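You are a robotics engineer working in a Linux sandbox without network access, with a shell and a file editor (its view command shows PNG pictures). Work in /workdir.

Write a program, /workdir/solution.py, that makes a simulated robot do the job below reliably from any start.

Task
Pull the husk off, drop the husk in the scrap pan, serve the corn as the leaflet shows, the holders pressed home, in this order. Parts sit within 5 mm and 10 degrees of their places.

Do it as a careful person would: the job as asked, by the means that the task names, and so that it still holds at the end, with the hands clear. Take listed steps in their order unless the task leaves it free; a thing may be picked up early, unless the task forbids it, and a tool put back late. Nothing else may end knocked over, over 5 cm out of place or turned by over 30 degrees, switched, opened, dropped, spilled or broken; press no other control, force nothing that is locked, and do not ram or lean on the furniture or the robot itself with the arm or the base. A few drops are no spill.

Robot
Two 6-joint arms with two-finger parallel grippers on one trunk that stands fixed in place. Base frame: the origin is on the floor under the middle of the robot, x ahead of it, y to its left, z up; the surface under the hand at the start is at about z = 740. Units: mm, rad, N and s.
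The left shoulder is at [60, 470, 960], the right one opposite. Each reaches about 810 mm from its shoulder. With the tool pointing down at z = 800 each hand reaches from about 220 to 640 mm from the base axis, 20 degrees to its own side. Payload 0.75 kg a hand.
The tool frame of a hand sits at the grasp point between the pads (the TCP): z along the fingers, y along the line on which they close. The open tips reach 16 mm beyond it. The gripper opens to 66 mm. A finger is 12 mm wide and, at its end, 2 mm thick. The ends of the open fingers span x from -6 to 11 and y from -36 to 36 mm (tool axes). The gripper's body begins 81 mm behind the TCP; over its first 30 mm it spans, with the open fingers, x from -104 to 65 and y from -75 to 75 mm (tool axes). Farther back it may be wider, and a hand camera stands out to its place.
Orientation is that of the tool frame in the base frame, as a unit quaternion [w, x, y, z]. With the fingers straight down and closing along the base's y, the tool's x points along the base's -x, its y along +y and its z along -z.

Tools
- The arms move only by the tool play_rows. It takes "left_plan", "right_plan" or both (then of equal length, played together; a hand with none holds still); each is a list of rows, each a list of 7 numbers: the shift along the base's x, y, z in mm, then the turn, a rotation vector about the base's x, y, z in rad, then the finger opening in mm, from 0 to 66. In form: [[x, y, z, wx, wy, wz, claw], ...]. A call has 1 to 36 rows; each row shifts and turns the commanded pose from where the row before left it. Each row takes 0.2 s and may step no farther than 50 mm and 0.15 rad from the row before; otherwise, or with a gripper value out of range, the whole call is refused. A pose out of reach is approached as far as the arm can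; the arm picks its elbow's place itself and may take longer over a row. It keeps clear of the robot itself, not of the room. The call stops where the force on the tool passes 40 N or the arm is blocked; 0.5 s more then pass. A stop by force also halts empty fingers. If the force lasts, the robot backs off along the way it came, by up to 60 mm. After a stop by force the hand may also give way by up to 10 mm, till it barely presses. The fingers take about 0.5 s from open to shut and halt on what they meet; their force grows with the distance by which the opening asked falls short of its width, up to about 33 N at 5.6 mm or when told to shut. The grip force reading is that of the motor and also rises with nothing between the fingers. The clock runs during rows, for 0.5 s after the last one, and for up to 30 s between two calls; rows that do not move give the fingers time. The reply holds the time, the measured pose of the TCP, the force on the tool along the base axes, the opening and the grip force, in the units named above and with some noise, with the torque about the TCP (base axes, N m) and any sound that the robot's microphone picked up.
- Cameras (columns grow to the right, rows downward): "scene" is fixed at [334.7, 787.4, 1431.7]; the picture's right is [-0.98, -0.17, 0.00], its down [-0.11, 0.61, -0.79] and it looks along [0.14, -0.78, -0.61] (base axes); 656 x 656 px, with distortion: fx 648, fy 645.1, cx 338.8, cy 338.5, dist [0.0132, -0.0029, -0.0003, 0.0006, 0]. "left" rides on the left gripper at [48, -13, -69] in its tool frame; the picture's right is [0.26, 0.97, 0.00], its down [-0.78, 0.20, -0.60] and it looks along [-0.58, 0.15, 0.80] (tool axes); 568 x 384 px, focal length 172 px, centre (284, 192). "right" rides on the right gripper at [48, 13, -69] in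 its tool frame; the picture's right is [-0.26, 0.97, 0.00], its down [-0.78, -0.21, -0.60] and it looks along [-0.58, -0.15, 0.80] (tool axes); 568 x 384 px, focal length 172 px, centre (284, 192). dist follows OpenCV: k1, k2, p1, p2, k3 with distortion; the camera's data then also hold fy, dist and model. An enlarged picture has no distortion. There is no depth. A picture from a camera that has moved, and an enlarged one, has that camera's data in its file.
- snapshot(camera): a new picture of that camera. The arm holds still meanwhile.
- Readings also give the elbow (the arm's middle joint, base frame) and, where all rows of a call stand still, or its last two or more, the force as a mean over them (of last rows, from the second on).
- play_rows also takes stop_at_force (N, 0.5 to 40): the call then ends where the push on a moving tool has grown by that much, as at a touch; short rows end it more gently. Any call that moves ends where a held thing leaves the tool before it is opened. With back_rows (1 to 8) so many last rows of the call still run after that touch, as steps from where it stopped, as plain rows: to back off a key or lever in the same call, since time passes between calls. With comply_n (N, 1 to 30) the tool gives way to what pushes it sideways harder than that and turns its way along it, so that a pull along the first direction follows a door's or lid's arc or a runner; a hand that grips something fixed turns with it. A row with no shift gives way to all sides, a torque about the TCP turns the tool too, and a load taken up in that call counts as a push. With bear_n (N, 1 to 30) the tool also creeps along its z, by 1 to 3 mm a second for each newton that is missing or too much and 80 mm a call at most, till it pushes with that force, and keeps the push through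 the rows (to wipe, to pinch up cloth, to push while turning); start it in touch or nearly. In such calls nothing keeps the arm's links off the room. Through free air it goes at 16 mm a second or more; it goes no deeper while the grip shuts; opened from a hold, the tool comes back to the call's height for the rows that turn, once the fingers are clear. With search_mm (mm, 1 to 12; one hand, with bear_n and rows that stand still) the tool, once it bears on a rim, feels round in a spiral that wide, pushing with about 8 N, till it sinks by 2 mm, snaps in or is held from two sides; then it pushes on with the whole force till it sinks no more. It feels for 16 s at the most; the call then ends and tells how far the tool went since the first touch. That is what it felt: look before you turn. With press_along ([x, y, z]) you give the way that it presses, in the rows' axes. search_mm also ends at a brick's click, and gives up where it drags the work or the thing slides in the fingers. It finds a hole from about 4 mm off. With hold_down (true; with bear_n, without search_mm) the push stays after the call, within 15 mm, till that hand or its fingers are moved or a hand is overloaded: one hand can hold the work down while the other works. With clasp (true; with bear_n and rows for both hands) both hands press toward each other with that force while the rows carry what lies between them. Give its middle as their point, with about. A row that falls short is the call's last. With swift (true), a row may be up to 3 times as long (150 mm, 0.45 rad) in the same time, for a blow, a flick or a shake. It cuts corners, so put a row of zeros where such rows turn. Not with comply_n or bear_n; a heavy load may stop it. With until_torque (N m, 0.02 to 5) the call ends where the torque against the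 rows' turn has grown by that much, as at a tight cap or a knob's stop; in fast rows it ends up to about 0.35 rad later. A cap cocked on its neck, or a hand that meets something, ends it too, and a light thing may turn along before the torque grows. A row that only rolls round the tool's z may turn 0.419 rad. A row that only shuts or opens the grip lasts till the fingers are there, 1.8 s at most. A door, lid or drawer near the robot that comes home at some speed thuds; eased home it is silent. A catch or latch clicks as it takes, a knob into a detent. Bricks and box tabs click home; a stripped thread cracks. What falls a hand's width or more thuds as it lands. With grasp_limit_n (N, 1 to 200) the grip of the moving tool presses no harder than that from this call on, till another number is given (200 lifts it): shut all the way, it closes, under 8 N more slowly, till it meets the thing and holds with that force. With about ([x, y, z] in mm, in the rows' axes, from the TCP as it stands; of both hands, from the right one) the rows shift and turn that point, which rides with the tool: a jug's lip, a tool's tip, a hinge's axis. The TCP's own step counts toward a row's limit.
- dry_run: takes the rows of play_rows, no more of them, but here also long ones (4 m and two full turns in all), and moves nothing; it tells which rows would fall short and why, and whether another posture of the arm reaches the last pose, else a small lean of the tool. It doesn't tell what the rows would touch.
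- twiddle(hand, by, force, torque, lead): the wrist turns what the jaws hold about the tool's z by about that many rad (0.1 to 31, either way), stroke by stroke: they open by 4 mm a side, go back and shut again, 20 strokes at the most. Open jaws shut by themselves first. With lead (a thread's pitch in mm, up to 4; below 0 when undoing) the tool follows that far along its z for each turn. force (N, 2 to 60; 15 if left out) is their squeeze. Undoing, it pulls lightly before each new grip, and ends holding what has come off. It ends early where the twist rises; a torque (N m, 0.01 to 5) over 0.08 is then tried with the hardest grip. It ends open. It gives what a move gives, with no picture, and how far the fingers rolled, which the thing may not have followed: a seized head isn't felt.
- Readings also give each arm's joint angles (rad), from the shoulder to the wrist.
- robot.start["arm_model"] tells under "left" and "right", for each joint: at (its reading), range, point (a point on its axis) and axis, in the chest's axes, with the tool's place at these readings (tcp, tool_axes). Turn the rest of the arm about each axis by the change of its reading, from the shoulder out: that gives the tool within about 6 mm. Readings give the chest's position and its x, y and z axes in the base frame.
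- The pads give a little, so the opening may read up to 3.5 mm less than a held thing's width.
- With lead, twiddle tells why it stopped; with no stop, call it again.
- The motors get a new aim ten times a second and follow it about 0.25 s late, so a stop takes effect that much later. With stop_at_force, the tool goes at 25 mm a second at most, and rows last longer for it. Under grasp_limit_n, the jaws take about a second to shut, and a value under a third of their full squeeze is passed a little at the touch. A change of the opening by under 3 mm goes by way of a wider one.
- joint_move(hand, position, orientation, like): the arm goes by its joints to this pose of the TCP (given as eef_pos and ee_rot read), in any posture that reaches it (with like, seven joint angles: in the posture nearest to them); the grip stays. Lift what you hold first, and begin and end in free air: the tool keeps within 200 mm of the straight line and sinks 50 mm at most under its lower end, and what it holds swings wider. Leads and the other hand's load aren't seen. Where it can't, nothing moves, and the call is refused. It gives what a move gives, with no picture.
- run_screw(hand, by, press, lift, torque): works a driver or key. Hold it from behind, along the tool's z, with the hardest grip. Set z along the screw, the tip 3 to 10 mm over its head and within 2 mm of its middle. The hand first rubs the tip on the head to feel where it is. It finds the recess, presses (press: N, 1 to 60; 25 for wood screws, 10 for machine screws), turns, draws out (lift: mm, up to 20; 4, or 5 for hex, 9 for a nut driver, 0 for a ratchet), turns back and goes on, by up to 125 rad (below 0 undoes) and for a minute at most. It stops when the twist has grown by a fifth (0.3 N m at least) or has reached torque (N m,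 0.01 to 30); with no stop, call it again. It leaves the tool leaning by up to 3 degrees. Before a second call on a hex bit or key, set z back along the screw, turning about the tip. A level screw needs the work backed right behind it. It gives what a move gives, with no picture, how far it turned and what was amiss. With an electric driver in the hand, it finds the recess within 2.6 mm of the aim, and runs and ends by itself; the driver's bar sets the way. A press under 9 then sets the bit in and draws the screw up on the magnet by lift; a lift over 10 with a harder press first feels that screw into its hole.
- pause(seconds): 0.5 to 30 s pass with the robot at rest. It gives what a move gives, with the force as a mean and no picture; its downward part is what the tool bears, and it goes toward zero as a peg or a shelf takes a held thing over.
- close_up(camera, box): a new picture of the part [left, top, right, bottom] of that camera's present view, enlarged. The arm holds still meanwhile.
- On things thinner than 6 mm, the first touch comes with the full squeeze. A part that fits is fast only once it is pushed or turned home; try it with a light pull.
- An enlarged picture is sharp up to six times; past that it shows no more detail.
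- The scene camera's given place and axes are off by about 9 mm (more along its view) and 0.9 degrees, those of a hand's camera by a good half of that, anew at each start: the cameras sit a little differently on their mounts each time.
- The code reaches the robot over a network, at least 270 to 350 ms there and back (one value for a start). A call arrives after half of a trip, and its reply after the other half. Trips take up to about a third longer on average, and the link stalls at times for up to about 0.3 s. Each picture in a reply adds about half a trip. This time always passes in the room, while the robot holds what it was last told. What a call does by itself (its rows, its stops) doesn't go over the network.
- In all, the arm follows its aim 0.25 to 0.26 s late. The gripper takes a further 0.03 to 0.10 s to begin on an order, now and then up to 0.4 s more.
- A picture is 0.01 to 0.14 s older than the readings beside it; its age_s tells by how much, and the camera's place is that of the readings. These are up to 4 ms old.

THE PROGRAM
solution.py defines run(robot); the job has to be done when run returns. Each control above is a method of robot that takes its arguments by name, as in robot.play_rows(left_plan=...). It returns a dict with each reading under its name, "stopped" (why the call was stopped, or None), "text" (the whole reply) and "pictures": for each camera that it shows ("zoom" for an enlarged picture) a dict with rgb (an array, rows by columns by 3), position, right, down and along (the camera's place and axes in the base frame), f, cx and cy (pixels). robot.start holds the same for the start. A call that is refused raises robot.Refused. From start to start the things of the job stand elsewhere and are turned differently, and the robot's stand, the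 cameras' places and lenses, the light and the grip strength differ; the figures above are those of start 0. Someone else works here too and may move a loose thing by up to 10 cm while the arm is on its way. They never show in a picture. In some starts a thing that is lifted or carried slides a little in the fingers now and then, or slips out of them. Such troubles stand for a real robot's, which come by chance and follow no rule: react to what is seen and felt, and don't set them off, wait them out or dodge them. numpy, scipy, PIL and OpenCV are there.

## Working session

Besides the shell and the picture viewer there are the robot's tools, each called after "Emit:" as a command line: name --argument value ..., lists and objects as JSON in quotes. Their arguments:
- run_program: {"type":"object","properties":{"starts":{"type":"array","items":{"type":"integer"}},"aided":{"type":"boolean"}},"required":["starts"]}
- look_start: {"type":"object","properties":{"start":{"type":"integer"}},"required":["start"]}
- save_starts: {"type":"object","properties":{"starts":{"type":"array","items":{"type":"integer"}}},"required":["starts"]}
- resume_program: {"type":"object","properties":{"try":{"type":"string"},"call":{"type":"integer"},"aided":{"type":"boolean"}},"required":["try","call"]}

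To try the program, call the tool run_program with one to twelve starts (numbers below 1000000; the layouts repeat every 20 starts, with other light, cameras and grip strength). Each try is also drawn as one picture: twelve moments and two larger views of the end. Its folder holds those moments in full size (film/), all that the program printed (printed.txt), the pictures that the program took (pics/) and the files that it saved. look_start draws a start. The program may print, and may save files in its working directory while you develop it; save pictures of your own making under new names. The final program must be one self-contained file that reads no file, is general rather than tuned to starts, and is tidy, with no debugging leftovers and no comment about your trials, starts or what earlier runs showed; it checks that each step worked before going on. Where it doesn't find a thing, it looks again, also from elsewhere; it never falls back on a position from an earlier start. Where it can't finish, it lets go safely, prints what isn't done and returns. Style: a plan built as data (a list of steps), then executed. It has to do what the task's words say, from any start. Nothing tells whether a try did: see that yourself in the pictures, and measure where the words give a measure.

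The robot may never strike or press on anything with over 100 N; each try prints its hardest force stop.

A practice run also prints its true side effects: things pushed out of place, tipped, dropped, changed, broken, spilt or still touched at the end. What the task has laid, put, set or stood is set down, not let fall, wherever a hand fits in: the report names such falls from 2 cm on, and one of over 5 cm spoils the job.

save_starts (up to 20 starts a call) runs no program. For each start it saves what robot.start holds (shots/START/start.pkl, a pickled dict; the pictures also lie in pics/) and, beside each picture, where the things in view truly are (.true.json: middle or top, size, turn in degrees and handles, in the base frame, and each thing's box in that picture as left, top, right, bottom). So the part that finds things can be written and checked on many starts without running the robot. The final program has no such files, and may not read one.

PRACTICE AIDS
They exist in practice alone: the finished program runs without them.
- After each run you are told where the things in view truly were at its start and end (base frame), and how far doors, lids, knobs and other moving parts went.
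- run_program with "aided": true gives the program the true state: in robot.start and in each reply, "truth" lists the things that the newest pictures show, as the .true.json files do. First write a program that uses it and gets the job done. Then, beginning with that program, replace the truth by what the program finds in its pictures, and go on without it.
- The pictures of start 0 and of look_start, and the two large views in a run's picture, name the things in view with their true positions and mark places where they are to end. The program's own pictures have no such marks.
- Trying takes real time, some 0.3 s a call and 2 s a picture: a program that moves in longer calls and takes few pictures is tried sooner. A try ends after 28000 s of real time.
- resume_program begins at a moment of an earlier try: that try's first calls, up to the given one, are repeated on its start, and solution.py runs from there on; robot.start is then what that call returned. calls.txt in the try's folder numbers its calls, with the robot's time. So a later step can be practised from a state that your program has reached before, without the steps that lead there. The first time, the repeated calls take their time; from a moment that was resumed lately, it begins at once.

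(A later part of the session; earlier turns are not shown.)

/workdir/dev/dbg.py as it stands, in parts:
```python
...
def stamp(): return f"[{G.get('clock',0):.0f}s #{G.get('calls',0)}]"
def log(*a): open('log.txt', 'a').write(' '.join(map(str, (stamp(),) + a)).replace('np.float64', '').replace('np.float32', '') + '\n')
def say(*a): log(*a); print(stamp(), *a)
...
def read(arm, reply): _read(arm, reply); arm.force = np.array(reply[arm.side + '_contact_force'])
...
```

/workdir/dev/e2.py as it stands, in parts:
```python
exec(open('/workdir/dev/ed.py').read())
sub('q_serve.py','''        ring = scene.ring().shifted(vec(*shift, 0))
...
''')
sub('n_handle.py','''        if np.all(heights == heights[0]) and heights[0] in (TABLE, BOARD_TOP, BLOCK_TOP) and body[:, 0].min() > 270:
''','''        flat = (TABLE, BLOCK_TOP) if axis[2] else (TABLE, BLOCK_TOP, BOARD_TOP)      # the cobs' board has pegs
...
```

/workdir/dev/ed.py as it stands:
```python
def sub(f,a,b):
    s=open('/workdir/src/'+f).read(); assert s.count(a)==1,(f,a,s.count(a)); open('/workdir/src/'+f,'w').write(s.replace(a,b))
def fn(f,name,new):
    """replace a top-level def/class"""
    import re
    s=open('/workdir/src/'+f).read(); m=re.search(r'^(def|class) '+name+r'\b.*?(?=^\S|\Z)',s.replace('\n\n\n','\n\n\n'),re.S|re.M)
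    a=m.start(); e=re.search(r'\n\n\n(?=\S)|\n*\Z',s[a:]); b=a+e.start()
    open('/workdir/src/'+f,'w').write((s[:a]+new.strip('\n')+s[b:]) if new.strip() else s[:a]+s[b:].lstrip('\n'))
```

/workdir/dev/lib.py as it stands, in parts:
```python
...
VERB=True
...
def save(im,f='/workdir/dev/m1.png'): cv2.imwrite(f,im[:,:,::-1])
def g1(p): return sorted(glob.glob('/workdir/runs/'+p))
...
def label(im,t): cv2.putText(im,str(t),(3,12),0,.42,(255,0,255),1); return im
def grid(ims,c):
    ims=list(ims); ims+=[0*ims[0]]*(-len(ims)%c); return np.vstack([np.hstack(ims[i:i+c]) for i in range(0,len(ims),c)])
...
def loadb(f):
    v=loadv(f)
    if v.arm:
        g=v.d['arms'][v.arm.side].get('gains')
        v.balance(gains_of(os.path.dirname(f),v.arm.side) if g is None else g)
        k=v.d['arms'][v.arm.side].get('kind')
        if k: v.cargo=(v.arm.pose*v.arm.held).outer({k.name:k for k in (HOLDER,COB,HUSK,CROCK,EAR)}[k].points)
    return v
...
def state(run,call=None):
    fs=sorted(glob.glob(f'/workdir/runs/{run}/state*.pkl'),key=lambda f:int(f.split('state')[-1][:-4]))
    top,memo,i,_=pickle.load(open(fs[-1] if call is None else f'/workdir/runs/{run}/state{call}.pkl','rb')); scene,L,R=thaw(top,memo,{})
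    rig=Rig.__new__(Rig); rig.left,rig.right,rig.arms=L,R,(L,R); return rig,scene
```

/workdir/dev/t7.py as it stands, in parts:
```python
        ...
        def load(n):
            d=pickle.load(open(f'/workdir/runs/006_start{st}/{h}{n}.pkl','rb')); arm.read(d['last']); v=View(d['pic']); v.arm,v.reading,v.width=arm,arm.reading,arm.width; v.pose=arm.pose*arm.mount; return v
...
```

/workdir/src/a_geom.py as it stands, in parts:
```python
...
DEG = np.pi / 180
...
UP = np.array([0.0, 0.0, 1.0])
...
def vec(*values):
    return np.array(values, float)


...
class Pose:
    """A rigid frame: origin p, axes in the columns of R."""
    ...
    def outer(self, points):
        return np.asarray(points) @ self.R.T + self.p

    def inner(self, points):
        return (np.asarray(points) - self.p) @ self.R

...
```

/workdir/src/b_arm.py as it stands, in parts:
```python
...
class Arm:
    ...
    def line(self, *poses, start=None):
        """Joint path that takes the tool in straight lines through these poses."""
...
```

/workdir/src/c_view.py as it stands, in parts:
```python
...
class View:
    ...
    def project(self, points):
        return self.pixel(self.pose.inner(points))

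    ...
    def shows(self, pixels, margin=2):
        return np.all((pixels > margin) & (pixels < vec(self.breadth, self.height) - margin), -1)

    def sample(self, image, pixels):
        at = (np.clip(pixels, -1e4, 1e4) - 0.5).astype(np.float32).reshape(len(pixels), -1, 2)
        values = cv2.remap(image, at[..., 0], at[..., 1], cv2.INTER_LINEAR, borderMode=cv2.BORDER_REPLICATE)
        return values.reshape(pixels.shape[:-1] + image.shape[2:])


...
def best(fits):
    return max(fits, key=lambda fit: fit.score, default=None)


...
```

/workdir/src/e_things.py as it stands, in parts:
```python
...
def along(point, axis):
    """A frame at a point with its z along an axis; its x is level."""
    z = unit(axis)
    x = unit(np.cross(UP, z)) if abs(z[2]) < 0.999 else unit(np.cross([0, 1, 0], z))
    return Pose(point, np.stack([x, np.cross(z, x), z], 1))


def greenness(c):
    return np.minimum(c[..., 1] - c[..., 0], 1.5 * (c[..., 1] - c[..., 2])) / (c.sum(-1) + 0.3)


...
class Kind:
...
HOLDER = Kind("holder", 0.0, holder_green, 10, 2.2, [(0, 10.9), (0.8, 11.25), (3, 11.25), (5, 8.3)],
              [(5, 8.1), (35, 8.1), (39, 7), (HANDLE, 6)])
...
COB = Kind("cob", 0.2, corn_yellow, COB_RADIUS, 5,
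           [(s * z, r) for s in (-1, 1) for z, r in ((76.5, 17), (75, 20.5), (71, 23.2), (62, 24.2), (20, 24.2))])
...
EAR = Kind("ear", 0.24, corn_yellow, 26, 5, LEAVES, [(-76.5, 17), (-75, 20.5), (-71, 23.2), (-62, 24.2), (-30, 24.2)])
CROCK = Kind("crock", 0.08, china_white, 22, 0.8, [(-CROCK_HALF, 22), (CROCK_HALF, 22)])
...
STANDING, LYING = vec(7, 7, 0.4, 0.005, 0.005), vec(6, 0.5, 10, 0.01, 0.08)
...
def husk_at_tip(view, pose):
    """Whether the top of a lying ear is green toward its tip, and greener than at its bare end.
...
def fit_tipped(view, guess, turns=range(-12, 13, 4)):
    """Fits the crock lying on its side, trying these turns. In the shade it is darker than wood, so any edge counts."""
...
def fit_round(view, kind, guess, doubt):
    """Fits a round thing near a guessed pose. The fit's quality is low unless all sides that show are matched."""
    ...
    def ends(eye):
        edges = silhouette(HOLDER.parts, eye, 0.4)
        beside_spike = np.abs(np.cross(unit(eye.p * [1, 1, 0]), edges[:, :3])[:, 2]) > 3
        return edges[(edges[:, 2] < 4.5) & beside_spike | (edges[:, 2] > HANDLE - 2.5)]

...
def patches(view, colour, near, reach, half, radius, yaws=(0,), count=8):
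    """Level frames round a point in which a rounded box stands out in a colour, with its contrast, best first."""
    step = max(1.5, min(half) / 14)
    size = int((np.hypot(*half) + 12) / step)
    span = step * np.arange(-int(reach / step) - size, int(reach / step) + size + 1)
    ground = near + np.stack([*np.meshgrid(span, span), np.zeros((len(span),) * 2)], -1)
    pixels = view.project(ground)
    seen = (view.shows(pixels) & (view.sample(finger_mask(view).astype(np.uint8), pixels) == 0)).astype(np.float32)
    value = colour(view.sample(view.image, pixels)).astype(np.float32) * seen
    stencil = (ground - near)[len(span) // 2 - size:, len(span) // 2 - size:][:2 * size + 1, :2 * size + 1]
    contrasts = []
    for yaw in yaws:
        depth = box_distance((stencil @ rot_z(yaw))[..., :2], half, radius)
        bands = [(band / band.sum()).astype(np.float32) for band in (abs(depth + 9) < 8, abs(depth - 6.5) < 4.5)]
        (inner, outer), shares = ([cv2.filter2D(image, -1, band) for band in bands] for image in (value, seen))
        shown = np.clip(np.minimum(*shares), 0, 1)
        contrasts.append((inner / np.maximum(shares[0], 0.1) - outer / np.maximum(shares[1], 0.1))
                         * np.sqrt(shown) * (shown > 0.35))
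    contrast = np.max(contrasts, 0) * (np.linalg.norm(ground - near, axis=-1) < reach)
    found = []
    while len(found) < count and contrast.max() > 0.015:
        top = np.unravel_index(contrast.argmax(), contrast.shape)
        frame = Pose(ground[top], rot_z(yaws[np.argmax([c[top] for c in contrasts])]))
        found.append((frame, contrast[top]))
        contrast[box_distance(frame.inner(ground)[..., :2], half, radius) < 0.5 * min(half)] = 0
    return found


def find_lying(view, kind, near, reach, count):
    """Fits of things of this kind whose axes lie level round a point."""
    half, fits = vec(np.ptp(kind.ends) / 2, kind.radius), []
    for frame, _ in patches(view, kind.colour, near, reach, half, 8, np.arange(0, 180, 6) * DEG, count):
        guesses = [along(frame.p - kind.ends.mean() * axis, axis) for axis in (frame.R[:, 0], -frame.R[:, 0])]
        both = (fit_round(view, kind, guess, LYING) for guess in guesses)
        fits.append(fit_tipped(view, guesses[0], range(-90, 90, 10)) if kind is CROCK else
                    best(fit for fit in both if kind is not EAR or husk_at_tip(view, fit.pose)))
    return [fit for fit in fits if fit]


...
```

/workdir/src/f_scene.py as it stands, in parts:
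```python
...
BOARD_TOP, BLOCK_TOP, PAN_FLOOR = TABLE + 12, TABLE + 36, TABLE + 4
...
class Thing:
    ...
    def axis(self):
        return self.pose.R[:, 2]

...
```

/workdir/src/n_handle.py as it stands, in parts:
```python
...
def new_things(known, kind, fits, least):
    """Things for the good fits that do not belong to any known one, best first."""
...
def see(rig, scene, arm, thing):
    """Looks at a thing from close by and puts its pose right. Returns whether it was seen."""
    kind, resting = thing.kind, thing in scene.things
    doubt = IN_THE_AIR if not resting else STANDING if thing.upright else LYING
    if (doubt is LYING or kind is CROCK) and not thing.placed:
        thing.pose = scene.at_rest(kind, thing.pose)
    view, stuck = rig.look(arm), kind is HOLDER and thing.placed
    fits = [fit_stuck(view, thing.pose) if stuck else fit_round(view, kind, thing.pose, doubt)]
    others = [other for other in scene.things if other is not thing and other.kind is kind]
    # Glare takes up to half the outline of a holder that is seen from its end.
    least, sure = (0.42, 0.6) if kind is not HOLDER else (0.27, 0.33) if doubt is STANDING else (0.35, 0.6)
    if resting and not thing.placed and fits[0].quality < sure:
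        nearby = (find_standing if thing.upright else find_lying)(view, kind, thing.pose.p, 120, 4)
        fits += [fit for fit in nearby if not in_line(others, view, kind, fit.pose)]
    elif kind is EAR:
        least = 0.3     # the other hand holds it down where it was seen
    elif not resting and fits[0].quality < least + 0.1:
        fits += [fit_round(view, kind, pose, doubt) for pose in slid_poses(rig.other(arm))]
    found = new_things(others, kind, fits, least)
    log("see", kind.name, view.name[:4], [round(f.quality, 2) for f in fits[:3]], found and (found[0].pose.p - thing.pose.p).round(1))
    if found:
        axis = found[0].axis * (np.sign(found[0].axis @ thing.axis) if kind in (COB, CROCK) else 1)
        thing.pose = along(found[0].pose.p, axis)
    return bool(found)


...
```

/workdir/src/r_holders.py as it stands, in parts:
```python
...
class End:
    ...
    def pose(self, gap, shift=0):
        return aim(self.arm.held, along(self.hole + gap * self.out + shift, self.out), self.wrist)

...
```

```bash
cd /workdir/dev && cat > t110.py <<'E'
exec(open('lib.py').read()); VERB=False
import pickle
rows=[]
for f in g1('0[345]*_start*/v0*_left_survey_left.png'):
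    run=os.path.dirname(f)
    ss=sorted(int(s.split('state')[-1][:-4]) for s in glob.glob(run+'/state*.pkl'))
    try:
        for c in ss:
            rig,scene=state(os.path.basename(run),c)
            if scene.board: break
    except Exception as e: continue
    ear=[t for t in scene.things if t.kind is EAR]
    if not ear: continue
    ear=ear[0]
    v=loadb(f)
    if not v.shows(v.project(ear.pose.p),20): continue
    rows.append((f,ear.pose.p,ear.pose.R,[(t.pose.p,t.pose.R) for t in scene.things if t.kind is COB]))
pickle.dump(rows,open('ears.pkl','wb'))
print(len(rows))
ims=[]
for f,p,R,_ in rows[-40:]:
    v=loadb(f); P=Pose(p,R)
    x,z=np.meshgrid(np.arange(-36,36,0.75),np.arange(-100,150,0.75))
    im=v.sample(v.rgb,v.project(P.outer(np.stack([x,np.full(x.shape,15),z],-1)))).copy()
    ims.append(label(im,f[14:17]+f[23:26]))
save(grid(ims,14))
E
python3 t110.py
```

```text
79
```

View /workdir/dev/m1.png

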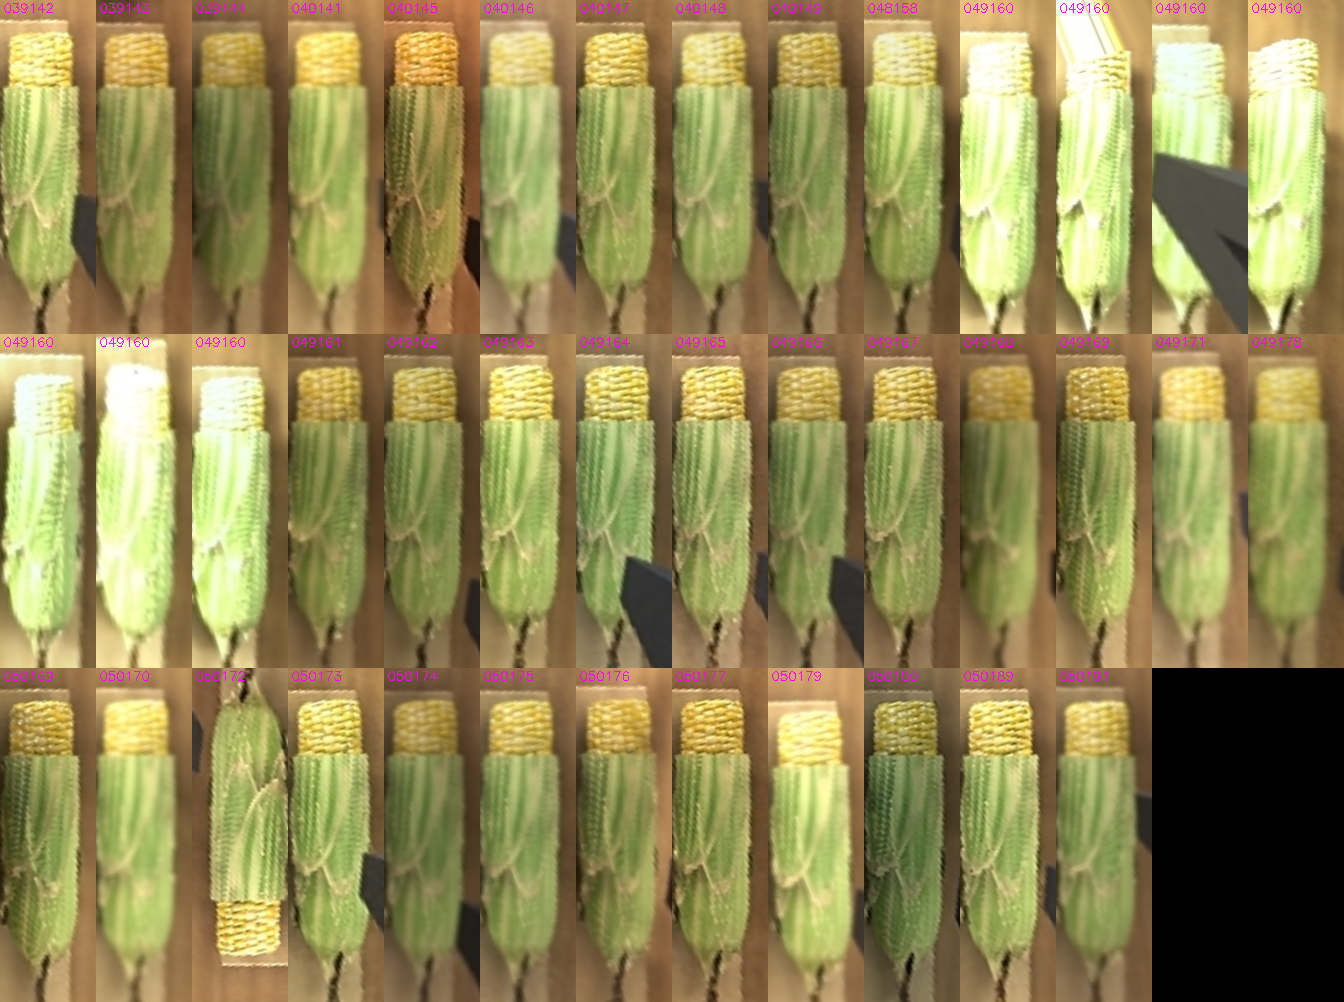

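```bash
cd /workdir/dev && cat > t111.py <<'E'
exec(open('lib.py').read()); VERB=False
rows=pickle.load(open('ears.pkl','rb'))
def green(v,pose,first,last,q,w=12):
    x, z = np.meshgrid(np.arange(-w, w+1, 3), np.arange(first, last, 3))
    top = pose.outer(np.stack([x, np.full(x.shape, 21), z], -1))
    return np.percentile(greenness(v.sample(v.image, v.project(top))),q)
out=[]
for f,p,R,cobs in rows:
    v=loadb(f); P=Pose(p,R)
    if '050_start172' in f: P=along(P.p+38*P.R[:,2],-P.R[:,2])
    a=P.R[:,2]
    def st(P,q): return [green(v,P,-30,70,q),green(v,P,-70,-42,q),green(v,P,78,106,q)]
    for q in (50,75):
        out.append((f[14:26],q,st(P,q),[st(along(P.p+s*a,-a),q) for s in (30,40,48,56,64)]))
for q in (50,75):
    o=[r for r in out if r[1]==q]
    t=np.array([r[2] for r in o])*1000; rv=np.array([r[3] for r in o])*1000
    print(q,'true tip-bare',np.sort(t[:,2]-t[:,1])[:14].round(1))
    print(q,'rev  tip-bare',np.sort((rv[...,2]-rv[...,1]).ravel())[-14:].round(1))
    print([o[i][0] for i in np.argsort(t[:,2]-t[:,1])[:10]])
E
python3 t111.py
```

```text
50 true tip-bare [-11.3   2.5   5.6   7.2  10.5  11.2  11.8  12.5  12.6  13.4  13.9  15.2  15.4  16.5]
50 rev  tip-bare [26.9 26.9 27.1 27.3 27.6 27.6 27.7 27.7 27.8 28.1 28.2 28.3 29.7 30.3]
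['049_start160', '049_start160', '038_start138', '049_start160', '049_start160', '032_start112', '049_start160', '038_start131', '049_start160', '049_start160']
75 true tip-bare [-9.4  5.5  7.9  9.2 10.1 10.4 10.6 11.5 12.2 13.4 13.8 14.7 15.  15. ]
75 rev  tip-bare [22.8 22.9 22.9 23.  23.5 24.2 24.2 24.4 24.5 24.8 25.6 25.8 25.9 26. ]
['049_start160', '038_start138', '049_start160', '049_start160', '032_start112', '038_start133', '049_start160', '038_start131', '049_start160', '049_start160']
```

```bash
cd /workdir/dev && cat > t112.py <<'E'
exec(open('lib.py').read()); VERB=False
rows=pickle.load(open('ears.pkl','rb'))
def prof(v,pose,col):
    x, z = np.meshgrid(np.arange(-9, 10, 3), np.arange(-100, 150, 2))
    top = pose.outer(np.stack([x, np.full(x.shape, 20), z], -1))
    return np.median(col(v.sample(v.image, v.project(top))),1)
im=np.full((900,1000,3),255,np.uint8)
for f,p,R,cobs in rows:
    v=loadb(f); P=Pose(p,R)
    if '050_start172' in f: P=along(P.p+38*P.R[:,2],-P.R[:,2])
    c=(255,0,0) if '160' in f else (0,160,0) if '172' in f else (120,120,200)
    for k,(col,sc) in enumerate(((greenness,1500),(corn_yellow,500),(lambda c:(c[...,1]-c[...,2])/(c.sum(-1)+.3),700))):
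        y=prof(v,P,col); pts=np.stack([np.arange(len(y))*8,300*k+(150 if k==0 else 220)-y*sc],1).astype(np.int32)
        cv2.polylines(im,[pts],False,c,1+(c[0]!=120))
for z in range(-100,150,20): cv2.putText(im,str(z),((z+100)*4,295),0,.4,(0,0,0),1)
for y in (150,520,820): cv2.line(im,(0,y),(1000,y),(0,0,0),1)
save(im)
E
python3 t112.py
```

```text
(no output)
```

View /workdir/dev/m1.png

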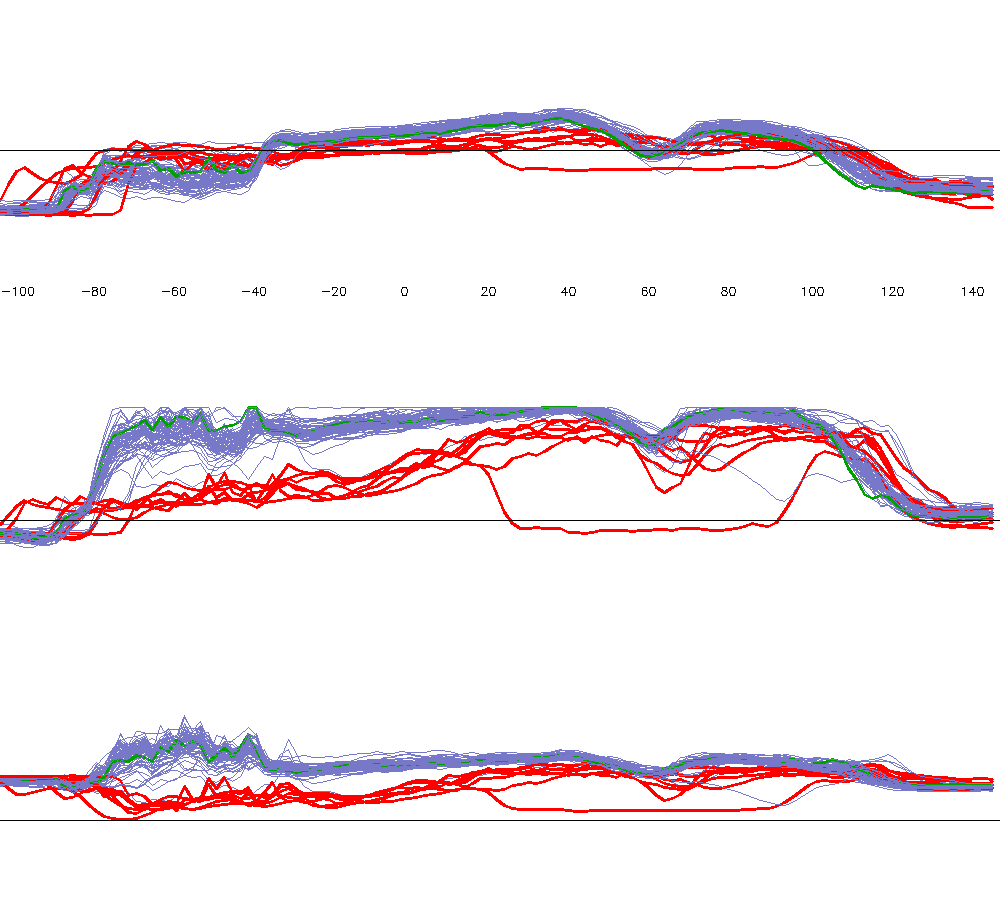

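```bash
cd /workdir/dev && cat > t113.py <<'E'
exec(open('lib.py').read()); VERB=False
rows=pickle.load(open('ears.pkl','rb'))
def green(v,pose,first,last,q,w=12):
    x, z = np.meshgrid(np.arange(-w, w+1, 3), np.arange(first, last, 3))
    top = pose.outer(np.stack([x, np.full(x.shape, 21), z], -1))
    return np.percentile(greenness(v.sample(v.image, v.project(top))),q)*1000
res=[]
for f,p,R,cobs in rows:
    v=loadb(f); P=Pose(p,R)
    if '050_start172' in f: P=along(P.p+38*P.R[:,2],-P.R[:,2])
    kind=EAR; half=vec(np.ptp(kind.ends) / 2, kind.radius)
    near=vec(440,280,BOARD_TOP+26)
    for frame,_ in patches(v, kind.colour, near, 220, half, 8, np.arange(0, 180, 6) * DEG, 6):
        if np.linalg.norm(frame.p-P.outer(28*UP))>35: continue
        guesses = [along(frame.p - kind.ends.mean() * axis, axis) for axis in (frame.R[:, 0], -frame.R[:, 0])]
        guesses.sort(key=lambda g:-g.R[:,2]@P.R[:,2])
        fits=[fit_round(v,kind,g,LYING) for g in guesses]
        r=[(round(ft.quality,2),round(ft.score),round(P.inner(ft.pose.p)[2]),int(husk_at_tip(v,ft.pose)),*[round(green(v,ft.pose,a,b,75)) for a,b in ((-70,-42),(-30,70),(70,100))]) for ft in fits]
        res.append((f[14:26],r)); print(f[14:26],str(r).replace('np.float64','').replace('np.float32',''))
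        break
    else: print(f[14:26],'no patch')
pickle.dump(res,open('ears2.pkl','wb'))
E
python3 t113.py > t113.out; awk 'NR%4==0 || /160|172|no patch/' t113.out
```

```text
031_start85/ [((0.67), 94, 0, 1, -12, 18, 15), ((0.43), 66, 53, 1, 6, 18, 7)]
031_start93/ [((0.66), 90, 0, 1, -12, 15, 13), ((0.51), 67, 40, 0, 11, 15, -9)]
032_start103 [((0.65), 96, 0, 1, -17, 16, 12), ((0.49), 73, 43, 1, 9, 16, -2)]
032_start109 [((0.67), 90, 0, 1, -18, 17, 13), ((0.49), 65, 45, 1, 10, 17, 1)]
032_start115 [((0.68), 97, 0, 1, -15, 18, 14), ((0.34), 68, 51, 1, 7, 18, 7)]
034_start125 [((0.57), 75, -5, 1, -22, 16, 11), ((0.46), 59, 45, 1, 7, 16, 0)]
038_start131 [((0.66), 96, 0, 1, 2, 17, 14), ((0.52), 75, 43, 0, 12, 16, 4)]
038_start135 [((0.63), 90, 0, 1, -16, 20, 16), ((0.4), 63, 51, 1, 8, 20, 9)]
038_start139 [((0.63), 91, 0, 1, -10, 17, 15), ((0.4), 64, 54, 1, 6, 17, 7)]
039_start142 [((0.52), 70, -10, 1, -2, 16, 14), ((0.47), 59, 43, 1, 11, 16, 2)]
040_start145 [((0.68), 92, 0, 1, -11, 17, 14), ((0.39), 64, 53, 1, 4, 17, 8)]
040_start149 [((0.66), 97, 0, 1, -18, 19, 15), ((0.5), 72, 45, 1, 11, 19, 4)]
049_start160 [((0.49), 73, 0, 1, -3, 7, 10), ((0.45), 65, 54, 1, 0, 8, -3)]
049_start160 [((0.52), 61, -1, 1, -1, 8, 13), ((0.45), 57, 52, 0, 5, 9, -1)]
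049_start160 [((0.4), 46, -4, 0, 4, 5, -2), ((0.39), 41, 49, 0, 3, 5, 6)]
049_start160 [((0.62), 85, 8, 1, -1, 7, 9), ((0.47), 68, 54, 0, 3, 7, 0)]
049_start160 [((0.41), 64, 7, 1, 4, 11, 12), ((0.43), 61, 48, 0, 9, 11, 3)]
049_start160 [((0.48), 69, 6, 1, 0, 5, 8), ((0.27), 51, 60, 1, -5, 6, -1)]
049_start160 [((0.47), 69, 0, 1, 1, 10, 11), ((0.45), 66, 54, 1, 5, 11, 2)]
049_start164 [((0.62), 80, 0, 1, -17, 19, 7), ((0.53), 64, 43, 1, 2, 19, 1)]
049_start168 [((0.63), 89, 0, 1, -19, 19, 16), ((0.49), 66, 45, 1, 13, 19, 4)]
050_start169 [((0.7), 101, 0, 1, -23, 16, 12), ((0.32), 69, 50, 1, 5, 16, 4)]
050_start172 [((0.5), 68, -8, 1, -7, 15, 12), ((0.34), 62, 45, 1, 7, 16, 3)]
050_start174 [((0.66), 88, 0, 1, -20, 19, 17), ((0.44), 60, 46, 1, 13, 20, 6)]
050_start179 [((0.54), 73, 4, 1, -3, 14, 11), ((0.48), 60, 51, 1, 8, 14, -1)]
```

```bash
cd /workdir/dev && cat > t114.py <<'E'
import pickle,numpy as np
res=pickle.load(open('ears2.pkl','rb'))
S=np.array([[r[k][6]-r[k][4] for k in (0,1)] for _,r in res],float)
print(np.sort(S[:,0])[:10],np.sort(S[:,1])[-10:],np.sort(S[:,0]-S[:,1])[:10])
sc=np.array([[r[k][1] for k in (0,1)] for _,r in res],float)
print(np.sort(sc[:,0]-sc[:,1])[:12])
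E
python3 t114.py
```

```text
[-6.  5.  8.  8.  9. 10. 10. 11. 12. 13.] [ 4.  4.  5.  5.  5.  5.  5.  6.  6. 10.] [-9.  4.  7. 10. 13. 13. 14. 16. 17. 18.]
[ 3.  3.  4.  5.  6.  7.  8.  8.  9. 10. 11. 13.]
```

```bash
cd /workdir && grep -h "see ear" runs/0[345]*/log.txt | sed 's/.*see ear v[0-9]* //' | awk '{print $1}' | tr -d '[](),' | sort -n | uniq -c | tr '\n' ';' ; echo; grep "see ear" runs/050_start172/log.txt; grep -n "TROUBLE\|=====" runs/050_start172/log.txt | head -20
```

```text
      1 0.32;      1 0.48;      1 0.52;      1 0.53;      1 0.62;      1 0.65;      2 0.66;      1 0.67;      3 0.7;      1 0.71;      1 0.72;      1 0.73;      4 0.74;      2 0.76;      8 0.77;      4 0.78;      5 0.79;     11 0.8;     16 0.81;     19 0.82;     11 0.83;      8 0.84;     10 0.85;      2 0.86;      9 0.87;      9 0.88;      6 0.89;      5 0.9;      6 0.91;      5 0.92;      2 0.93;
[98s #38] see ear v016 [(0.65)] [ 2.5 -1.2  0. ]
[148s #65] see ear v017 [(0.62)] [-4.6 -1.1  0.1]
[164s #73] see ear v018 [(0.71)] [-1.6  2.5  2.2]
[188s #86] see ear v019 [(0.7)] [-1.7 -2.4  0.1]
[198s #91] see ear v020 [(0.67)] [-2.1  0.4  1.6]
[222s #104] see ear v021 [(0.53), (0.9), (0.2)] [ 4.6 37.6  0. ]
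[231s #106] see ear v022 [(0.86)] [-1.3 -0.3 -0.1]
[270s #126] see ear v023 [(0.82)] [-4.7 -1.2  0. ]
[289s #136] see ear v024 [(0.8)] [-0.1  1.6  1.6]
1:[0s #0] ===== measure the arms against the server
3:[80s #30] ===== find the pan and the holders
6:[85s #34] ===== find the cobs
9:[88s #36] ===== pull the husk off
36:[143s #61] TROUBLE pull the husk off the right hand could not reach the bare end of the cob
37:[146s #63] ===== pull the husk off
50:[170s #76] TROUBLE pull the husk off the right hand has caught the husk
51:[181s #83] ===== pull the husk off
64:[204s #94] TROUBLE pull the husk off the right hand has caught the husk
65:[216s #101] ===== pull the husk off
92:[265s #122] TROUBLE pull the husk off the right hand could not reach the bare end of the cob
93:[268s #124] ===== pull the husk off
100:[308s #145] ===== drop the husk in the scrap pan
106:[348s #164] ===== make room round the server
113:[378s #181] ===== lay cob 1 in its groove
134:[434s #209] ===== press the holders of cob 1 home
177:[544s #270] ===== lay cob 2 in its groove
197:[594s #294] ===== press the holders of cob 2 home
265:[747s #385] ===== lay cob 3 in its groove
283:[790s #405] ===== press the holders of cob 3 home
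```

```bash
cd /workdir/dev && cat ed.py && cat > /tmp/e1.py <<'E'
exec(open('/workdir/dev/ed.py').read())
fn('e_things.py','husk_at_tip','''def greener_tip(view, pose):
    """By how much the top of a lying ear is greener at its tip than at its bare end; 0 unless its middle is green.

    Glare bleaches much of it, so the greener part counts."""
    def green(first, last):
        x, z = np.meshgrid(np.arange(-12, 13, 3), np.arange(first, last, 3))
        top = pose.outer(np.stack([x, np.full(x.shape, 21), z], -1))
        return np.percentile(greenness(view.sample(view.image, view.project(top))), 75)

    return (green(70, 100) - green(-70, -42)) * (green(-30, 70) > 0.004)


def fit_ear(view, guesses):
    """Fits the ear from guesses that lie either way round; None if there is no husk."""
    fit = max((fit_round(view, EAR, guess, LYING) for guess in guesses), key=lambda fit: greener_tip(view, fit.pose))
    return fit if greener_tip(view, fit.pose) > 0.004 else None
''')
sub('e_things.py','''        both = (fit_round(view, kind, guess, LYING) for guess in guesses)
        fits.append(fit_tipped(view, guesses[0], range(-90, 90, 10)) if kind is CROCK else
                    best(fit for fit in both if kind is not EAR or husk_at_tip(view, fit.pose)))
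''','''        fits.append(fit_tipped(view, guesses[0], range(-90, 90, 10)) if kind is CROCK else
                    fit_ear(view, guesses) if kind is EAR else
                    best(fit_round(view, kind, guess, LYING) for guess in guesses))
''')
sub('n_handle.py','''    least, sure = (0.42, 0.6) if kind is not HOLDER else (0.27, 0.33) if doubt is STANDING else (0.35, 0.6)
''','''    # The ear fits fairly well the wrong way round.
    least, sure = {HOLDER: (0.27, 0.33) if doubt is STANDING else (0.35, 0.6), EAR: (0.42, 0.75)}.get(kind, (0.42, 0.6))
''')
E
python3 /tmp/e1.py && cat > t115.py <<'E'
exec(open('lib.py').read()); VERB=False
rows=pickle.load(open('ears.pkl','rb'))
bad=0
for f,p,R,cobs in rows[::1]:
    v=loadb(f); P=Pose(p,R)
    if '050_start172' in f: P=along(P.p+38*P.R[:,2],-P.R[:,2])
    fits=find_lying(v,EAR,vec(440,255,BOARD_TOP+26),220,6)
    th=new_things([],EAR,fits,0.3)
    ok=len(th)==1 and th[0].axis@P.R[:,2]>0.98 and np.linalg.norm(th[0].pose.p-P.p)<16
    if not ok: print(f[14:32],[round(x.quality,2) for x in fits],[(P.inner(t.pose.p),t.axis@P.R[:,2]) for t in th])
print('done')
E
time python3 t115.py
```

```text
def sub(f,a,b):
    s=open('/workdir/src/'+f).read(); assert s.count(a)==1,(f,a,s.count(a)); open('/workdir/src/'+f,'w').write(s.replace(a,b))
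def fn(f,name,new):
    """replace a top-level def/class"""
    import re
    s=open('/workdir/src/'+f).read(); m=re.search(r'^(def|class) '+name+r'\b.*?(?=^\S|\Z)',s.replace('\n\n\n','\n\n\n'),re.S|re.M)
    a=m.start(); e=re.search(r'\n\n\n(?=\S)|\n*\Z',s[a:]); b=a+e.start()
    open('/workdir/src/'+f,'w').write((s[:a]+new.strip('\n')+s[b:]) if new.strip() else s[:a]+s[b:].lstrip('\n'))
038_start138/v015_ [np.float64(0.55), np.float64(0.4), np.float64(0.29)] [(array([-0., -0.,  0.]), np.float64(0.9999999999979999)), (array([-238.28,   -0.19,   66.74]), np.float64(-0.9987046032756787))]
049_start160/v017_ [np.float64(0.23)] []
done
real	1m7.001s
user	1m6.997s
sys	0m0.779s
```

```bash
cd /workdir && awk '/===== find the butter/,0' runs/050_start170/log.txt | cut -c1-200; ls runs/050_start170/*.png | tail -22; ls runs/050_start170/film
```

```text
[751s #415] ===== find the butter crock standing
[756s #418] search crock v100 [(0.75), (0.27), (0.04), (0.44), (0.07), (0.0), (0.24), (0.14), (0.04), (0.01), (0.0), (0.07)]
[756s #419] confirm crock 0.82 [ 361.1 -391.   770.1] [ 0. -0.  1.]
[756s #419] ===== set the butter crock in the ring
[756s #419] crock by left [0, None]
[769s #422] see crock v102 [(0.98)] [-1.6  0.3  0. ]
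[778s #427] shut right crock 42.4 [ 0.1  2.2 -1.3]
[778s #427] aside [314. 190. 770.] [0. 0. 1.]
[792s #431] down 18.5 [-2.5 -1.3 -5.7] [-1.6 -5.8  2.5]
[794s #432] down 16 [-0.3  0.1 -3.6] [-3.7 -8.7  4.3]
[796s #433] down 14 [ 0.2  0.8 -1.5] [-1.1 -2.8  5.5]
[797s #434] down 12 [0.5 1.1 0.3] [-3.8 -7.7  7. ]
[798s #435] down 10 [1.4 2.4 2.2] [-0.3  2.   5.9]
[800s #436] down 8 [0.9 1.8 4.2] [-2.5 -4.8  5.3]
[800s #436] set down 8 [ 0.9  1.8 12.2] [-2.5 -4.8  5.3]
[819s #442] see crock v103 [(0.91)] [2.6 3.7 0.4]
[825s #445] shut left crock 42.8 [ 1.1 -0.5 -0.2]
[838s #448] server v104 0.6 86 [-1.   0.3  1.1 -0.  -0.  -0.1]
[838s #449] held crock v105 0.77 [-0.7 -0.3 -0.1] 35.0
[845s #452] down 18.5 [-2.1  0.2 -3. ] [-2.1  2.2  1.4]
[847s #453] down 16 [ 0.6 -2.2  0.2] [ 0.9 -1.   0.3]
[848s #454] down 14 [-1.3  1.4 -2.3] [-3.   3.1  0.9]
[849s #455] down 12 [-2.   1.1 -4.6] [-4.7  3.3  0.9]
[851s #456] down 10 [-0.2 -0.7 -1.9] [-1.7  2.5  0.2]
[852s #457] down 8 [-0.1 -0.5 -2.2] [-2.4  1.9 -0.2]
[854s #458] down 6 [ 0.2 -0.9 -1.3] [-1.2  1.6  2.7]
[855s #459] down 4 [ 0.2 -0.9  0.6] [-1.   1.1  3.5]
[856s #460] down 2 [ 0.5 -1.2  3. ] [-8.5  9.   5.1]
[856s #460] set down 2 [ 0.5 -1.2  5. ] [-8.5  9.   5.1]
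[856s #460] crock at [-0.4  0.   0. ] [ 0.1 -1.2  5. ]
[860s #462] down 18.5 [ 2.7 -1.6  5.8] [-1.   2.5  1. ]
[861s #463] down 16 [ 1.5 -1.1  5.7] [-0.3  0.3  0.8]
[862s #464] down 14 [-2.   1.2  1.2] [-5.8  6.7  0.5]
[864s #465] down 12 [ 0.2 -0.1  3.2] [-3.7  2.7  1.1]
[865s #466] down 10 [ 0.9 -1.5  5.3] [-0.6  0.9  0.9]
[865s #466] set down 10 [ 0.9 -1.5 15.3] [-0.6  0.9  0.9]
[865s #466] crock at [-1.5 -1.9  0. ] [-0.6 -3.4 15.3]
[868s #468] down 18.5 [ 0.   1.2 -0.2] [ 1.3 -1.2  0.5]
[870s #469] down 16 [-0.2  1.8 -1.6] [-0.3  1.   1.5]
[871s #470] down 14 [-0.3  1.2 -2.6] [-0.5  0.3 -0.2]
[873s #471] down 12 [-0.6  1.4 -3. ] [-1.7  1.1 -0.3]
[874s #472] down 10 [-0.7  1.7 -2.7] [-2.4  1.9  0.9]
[876s #473] down 8 [-0.4 -0.1 -2.1] [-2.3  1.6  0.4]
[877s #474] down 6 [-0.5 -0.5 -1.3] [ 0.  -0.4  1.1]
[878s #475] down 4 [-1.   0.3 -3.9] [-2.4  1.1  0.4]
[878s #475] set down 4 [-1.   0.3  0.1] [-2.4  1.1  0.4]
[878s #475] crock at [-1.5  1.9  0. ] [-2.5  2.2  0.1]
[881s #478] server v106 0.49 31 [-3.1 -0.7  0.7  0.  -0.  -0.9]
[881s #479] see crock v107 [(0.84)] [1.4 4.3 0. ]
[881s #480] crock off 0.99 [1.5 5.  2.3]
[881s #480] Traceback (most recent call last):
  File "solution.py", line 2695, in attempt
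    action(*arguments)
    ~~~~~~^^^^^^^^^^^^
  File "solution.py", line 2302, in set_crock
    raise Trouble("the crock is not seen to sit in the ring")
<run_path>.Trouble: the crock is not seen to sit in the ring

[881s #480] TROUBLE set the butter crock in  the crock is not seen to sit in the ring
[886s #482] ===== set the butter crock in the ring
[886s #482] crock by left [15, None]
[888s #484] see crock v109 [(0.9)] [0.1 0.3 0.2]
[893s #487] shut left crock 42.8 [-0.  -1.2  0.4]
[905s #490] server v110 0.67 72 [ 4.   0.4  0.5 -0.1 -0.   0.8]
[905s #491] held crock v111 0.86 [-1.2 -0.3 -0.4] 35.0
[913s #494] down 18.5 [-0.6  2.6 -4.3] [-3.4  1.8  1.7]
[914s #495] down 16 [-1.1  1.5 -5.7] [-2.3  1.6  0.1]
[916s #496] down 14 [-0.4  0.  -4.4] [-5.6  3.1  0.6]
[917s #497] down 12 [-0.8  0.2 -4.9] [-6.1  2.7  1.3]
[919s #498] down 10 [-1.   0.6 -5.2] [-5.9  4.4  1.2]
[920s #499] down 8 [-1.1  0.8 -5.2] [-6.6  3.9  0.7]
[922s #500] down 6 [ 0.2  0.6 -4. ] [-2.3  2.2  1.9]
[923s #501] down 4 [ 0.2  0.6 -2.3] [-3.   2.8  1.7]
[924s #502] down 2 [ 0.3  0.4 -2.3] [-10.7   6.8   3.9]
[924s #502] set down 2 [ 0.3  0.4 -0.3] [-10.7   6.8   3.9]
[924s #502] crock at [-0.4  0.   0. ] [-0.1  0.4 -0.3]
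[928s #505] server v112 0.5 50 [-0.7  0.1  0.9  0.  -0.   0.7]
[928s #506] see crock v113 [(0.87)] [ 2.  -1.6  0.4]
[928s #507] crock off 0.95 [ 2.  -1.3  2.3]
[928s #507] ===== look cob 1 over
[932s #509] server v115 0.7 56 [ 2.8  2.2 -0.1 -0.  -0.1 -0.4]
[932s #509] over 0 0.46 1.3
[932s #509] ===== look cob 2 over
[935s #511] server v116 0.55 37 [-0.1 -0.6  0.1 -0.  -0.  -0.3]
[935s #511] over 1 0.66 -2.5
[935s #511] ===== look cob 3 over
[938s #513] server v117 0.6 65 [-0.8 -0.6  0.2 -0.  -0.1 -0. ]
[938s #513] over 2 0.68 -1.0
[938s #513] ===== look cob 4 over
[940s #515] server v118 0.64 84 [-0.6 -0.3  0.1 -0.  -0.   0.4]
[940s #515] over 3 0.79 -1.2
[940s #515] ===== take the hands clear
[944s #516] done
runs/050_start170/v097_left_see_stuck.png
runs/050_start170/v098_left_see_stuck.png
runs/050_start170/v099_right_candidates.png
runs/050_start170/v100_right_candidates.png
runs/050_start170/v101_right_confirm.png
runs/050_start170/v102_right_see.png
runs/050_start170/v103_left_see.png
runs/050_start170/v104_left_check_server.png
runs/050_start170/v105_left_see_held.png
runs/050_start170/v106_left_check_server.png
runs/050_start170/v107_left_see.png
runs/050_start170/v108_left_crock_seated.png
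runs/050_start170/v109_left_see.png
runs/050_start170/v110_left_check_server.png
runs/050_start170/v111_left_see_held.png
runs/050_start170/v112_left_check_server.png
runs/050_start170/v113_left_see.png
runs/050_start170/v114_left_crock_seated.png
runs/050_start170/v115_left_check_server.png
runs/050_start170/v116_left_check_server.png
runs/050_start170/v117_left_check_server.png
runs/050_start170/v118_left_check_server.png
00_0s.png
01_43s.png
02_74s.png
03_114s.png
04_170s.png
05_219s.png
06_305s.png
07_380s.png
08_528s.png
09_727s.png
10_812s.png
11_944s.png
```

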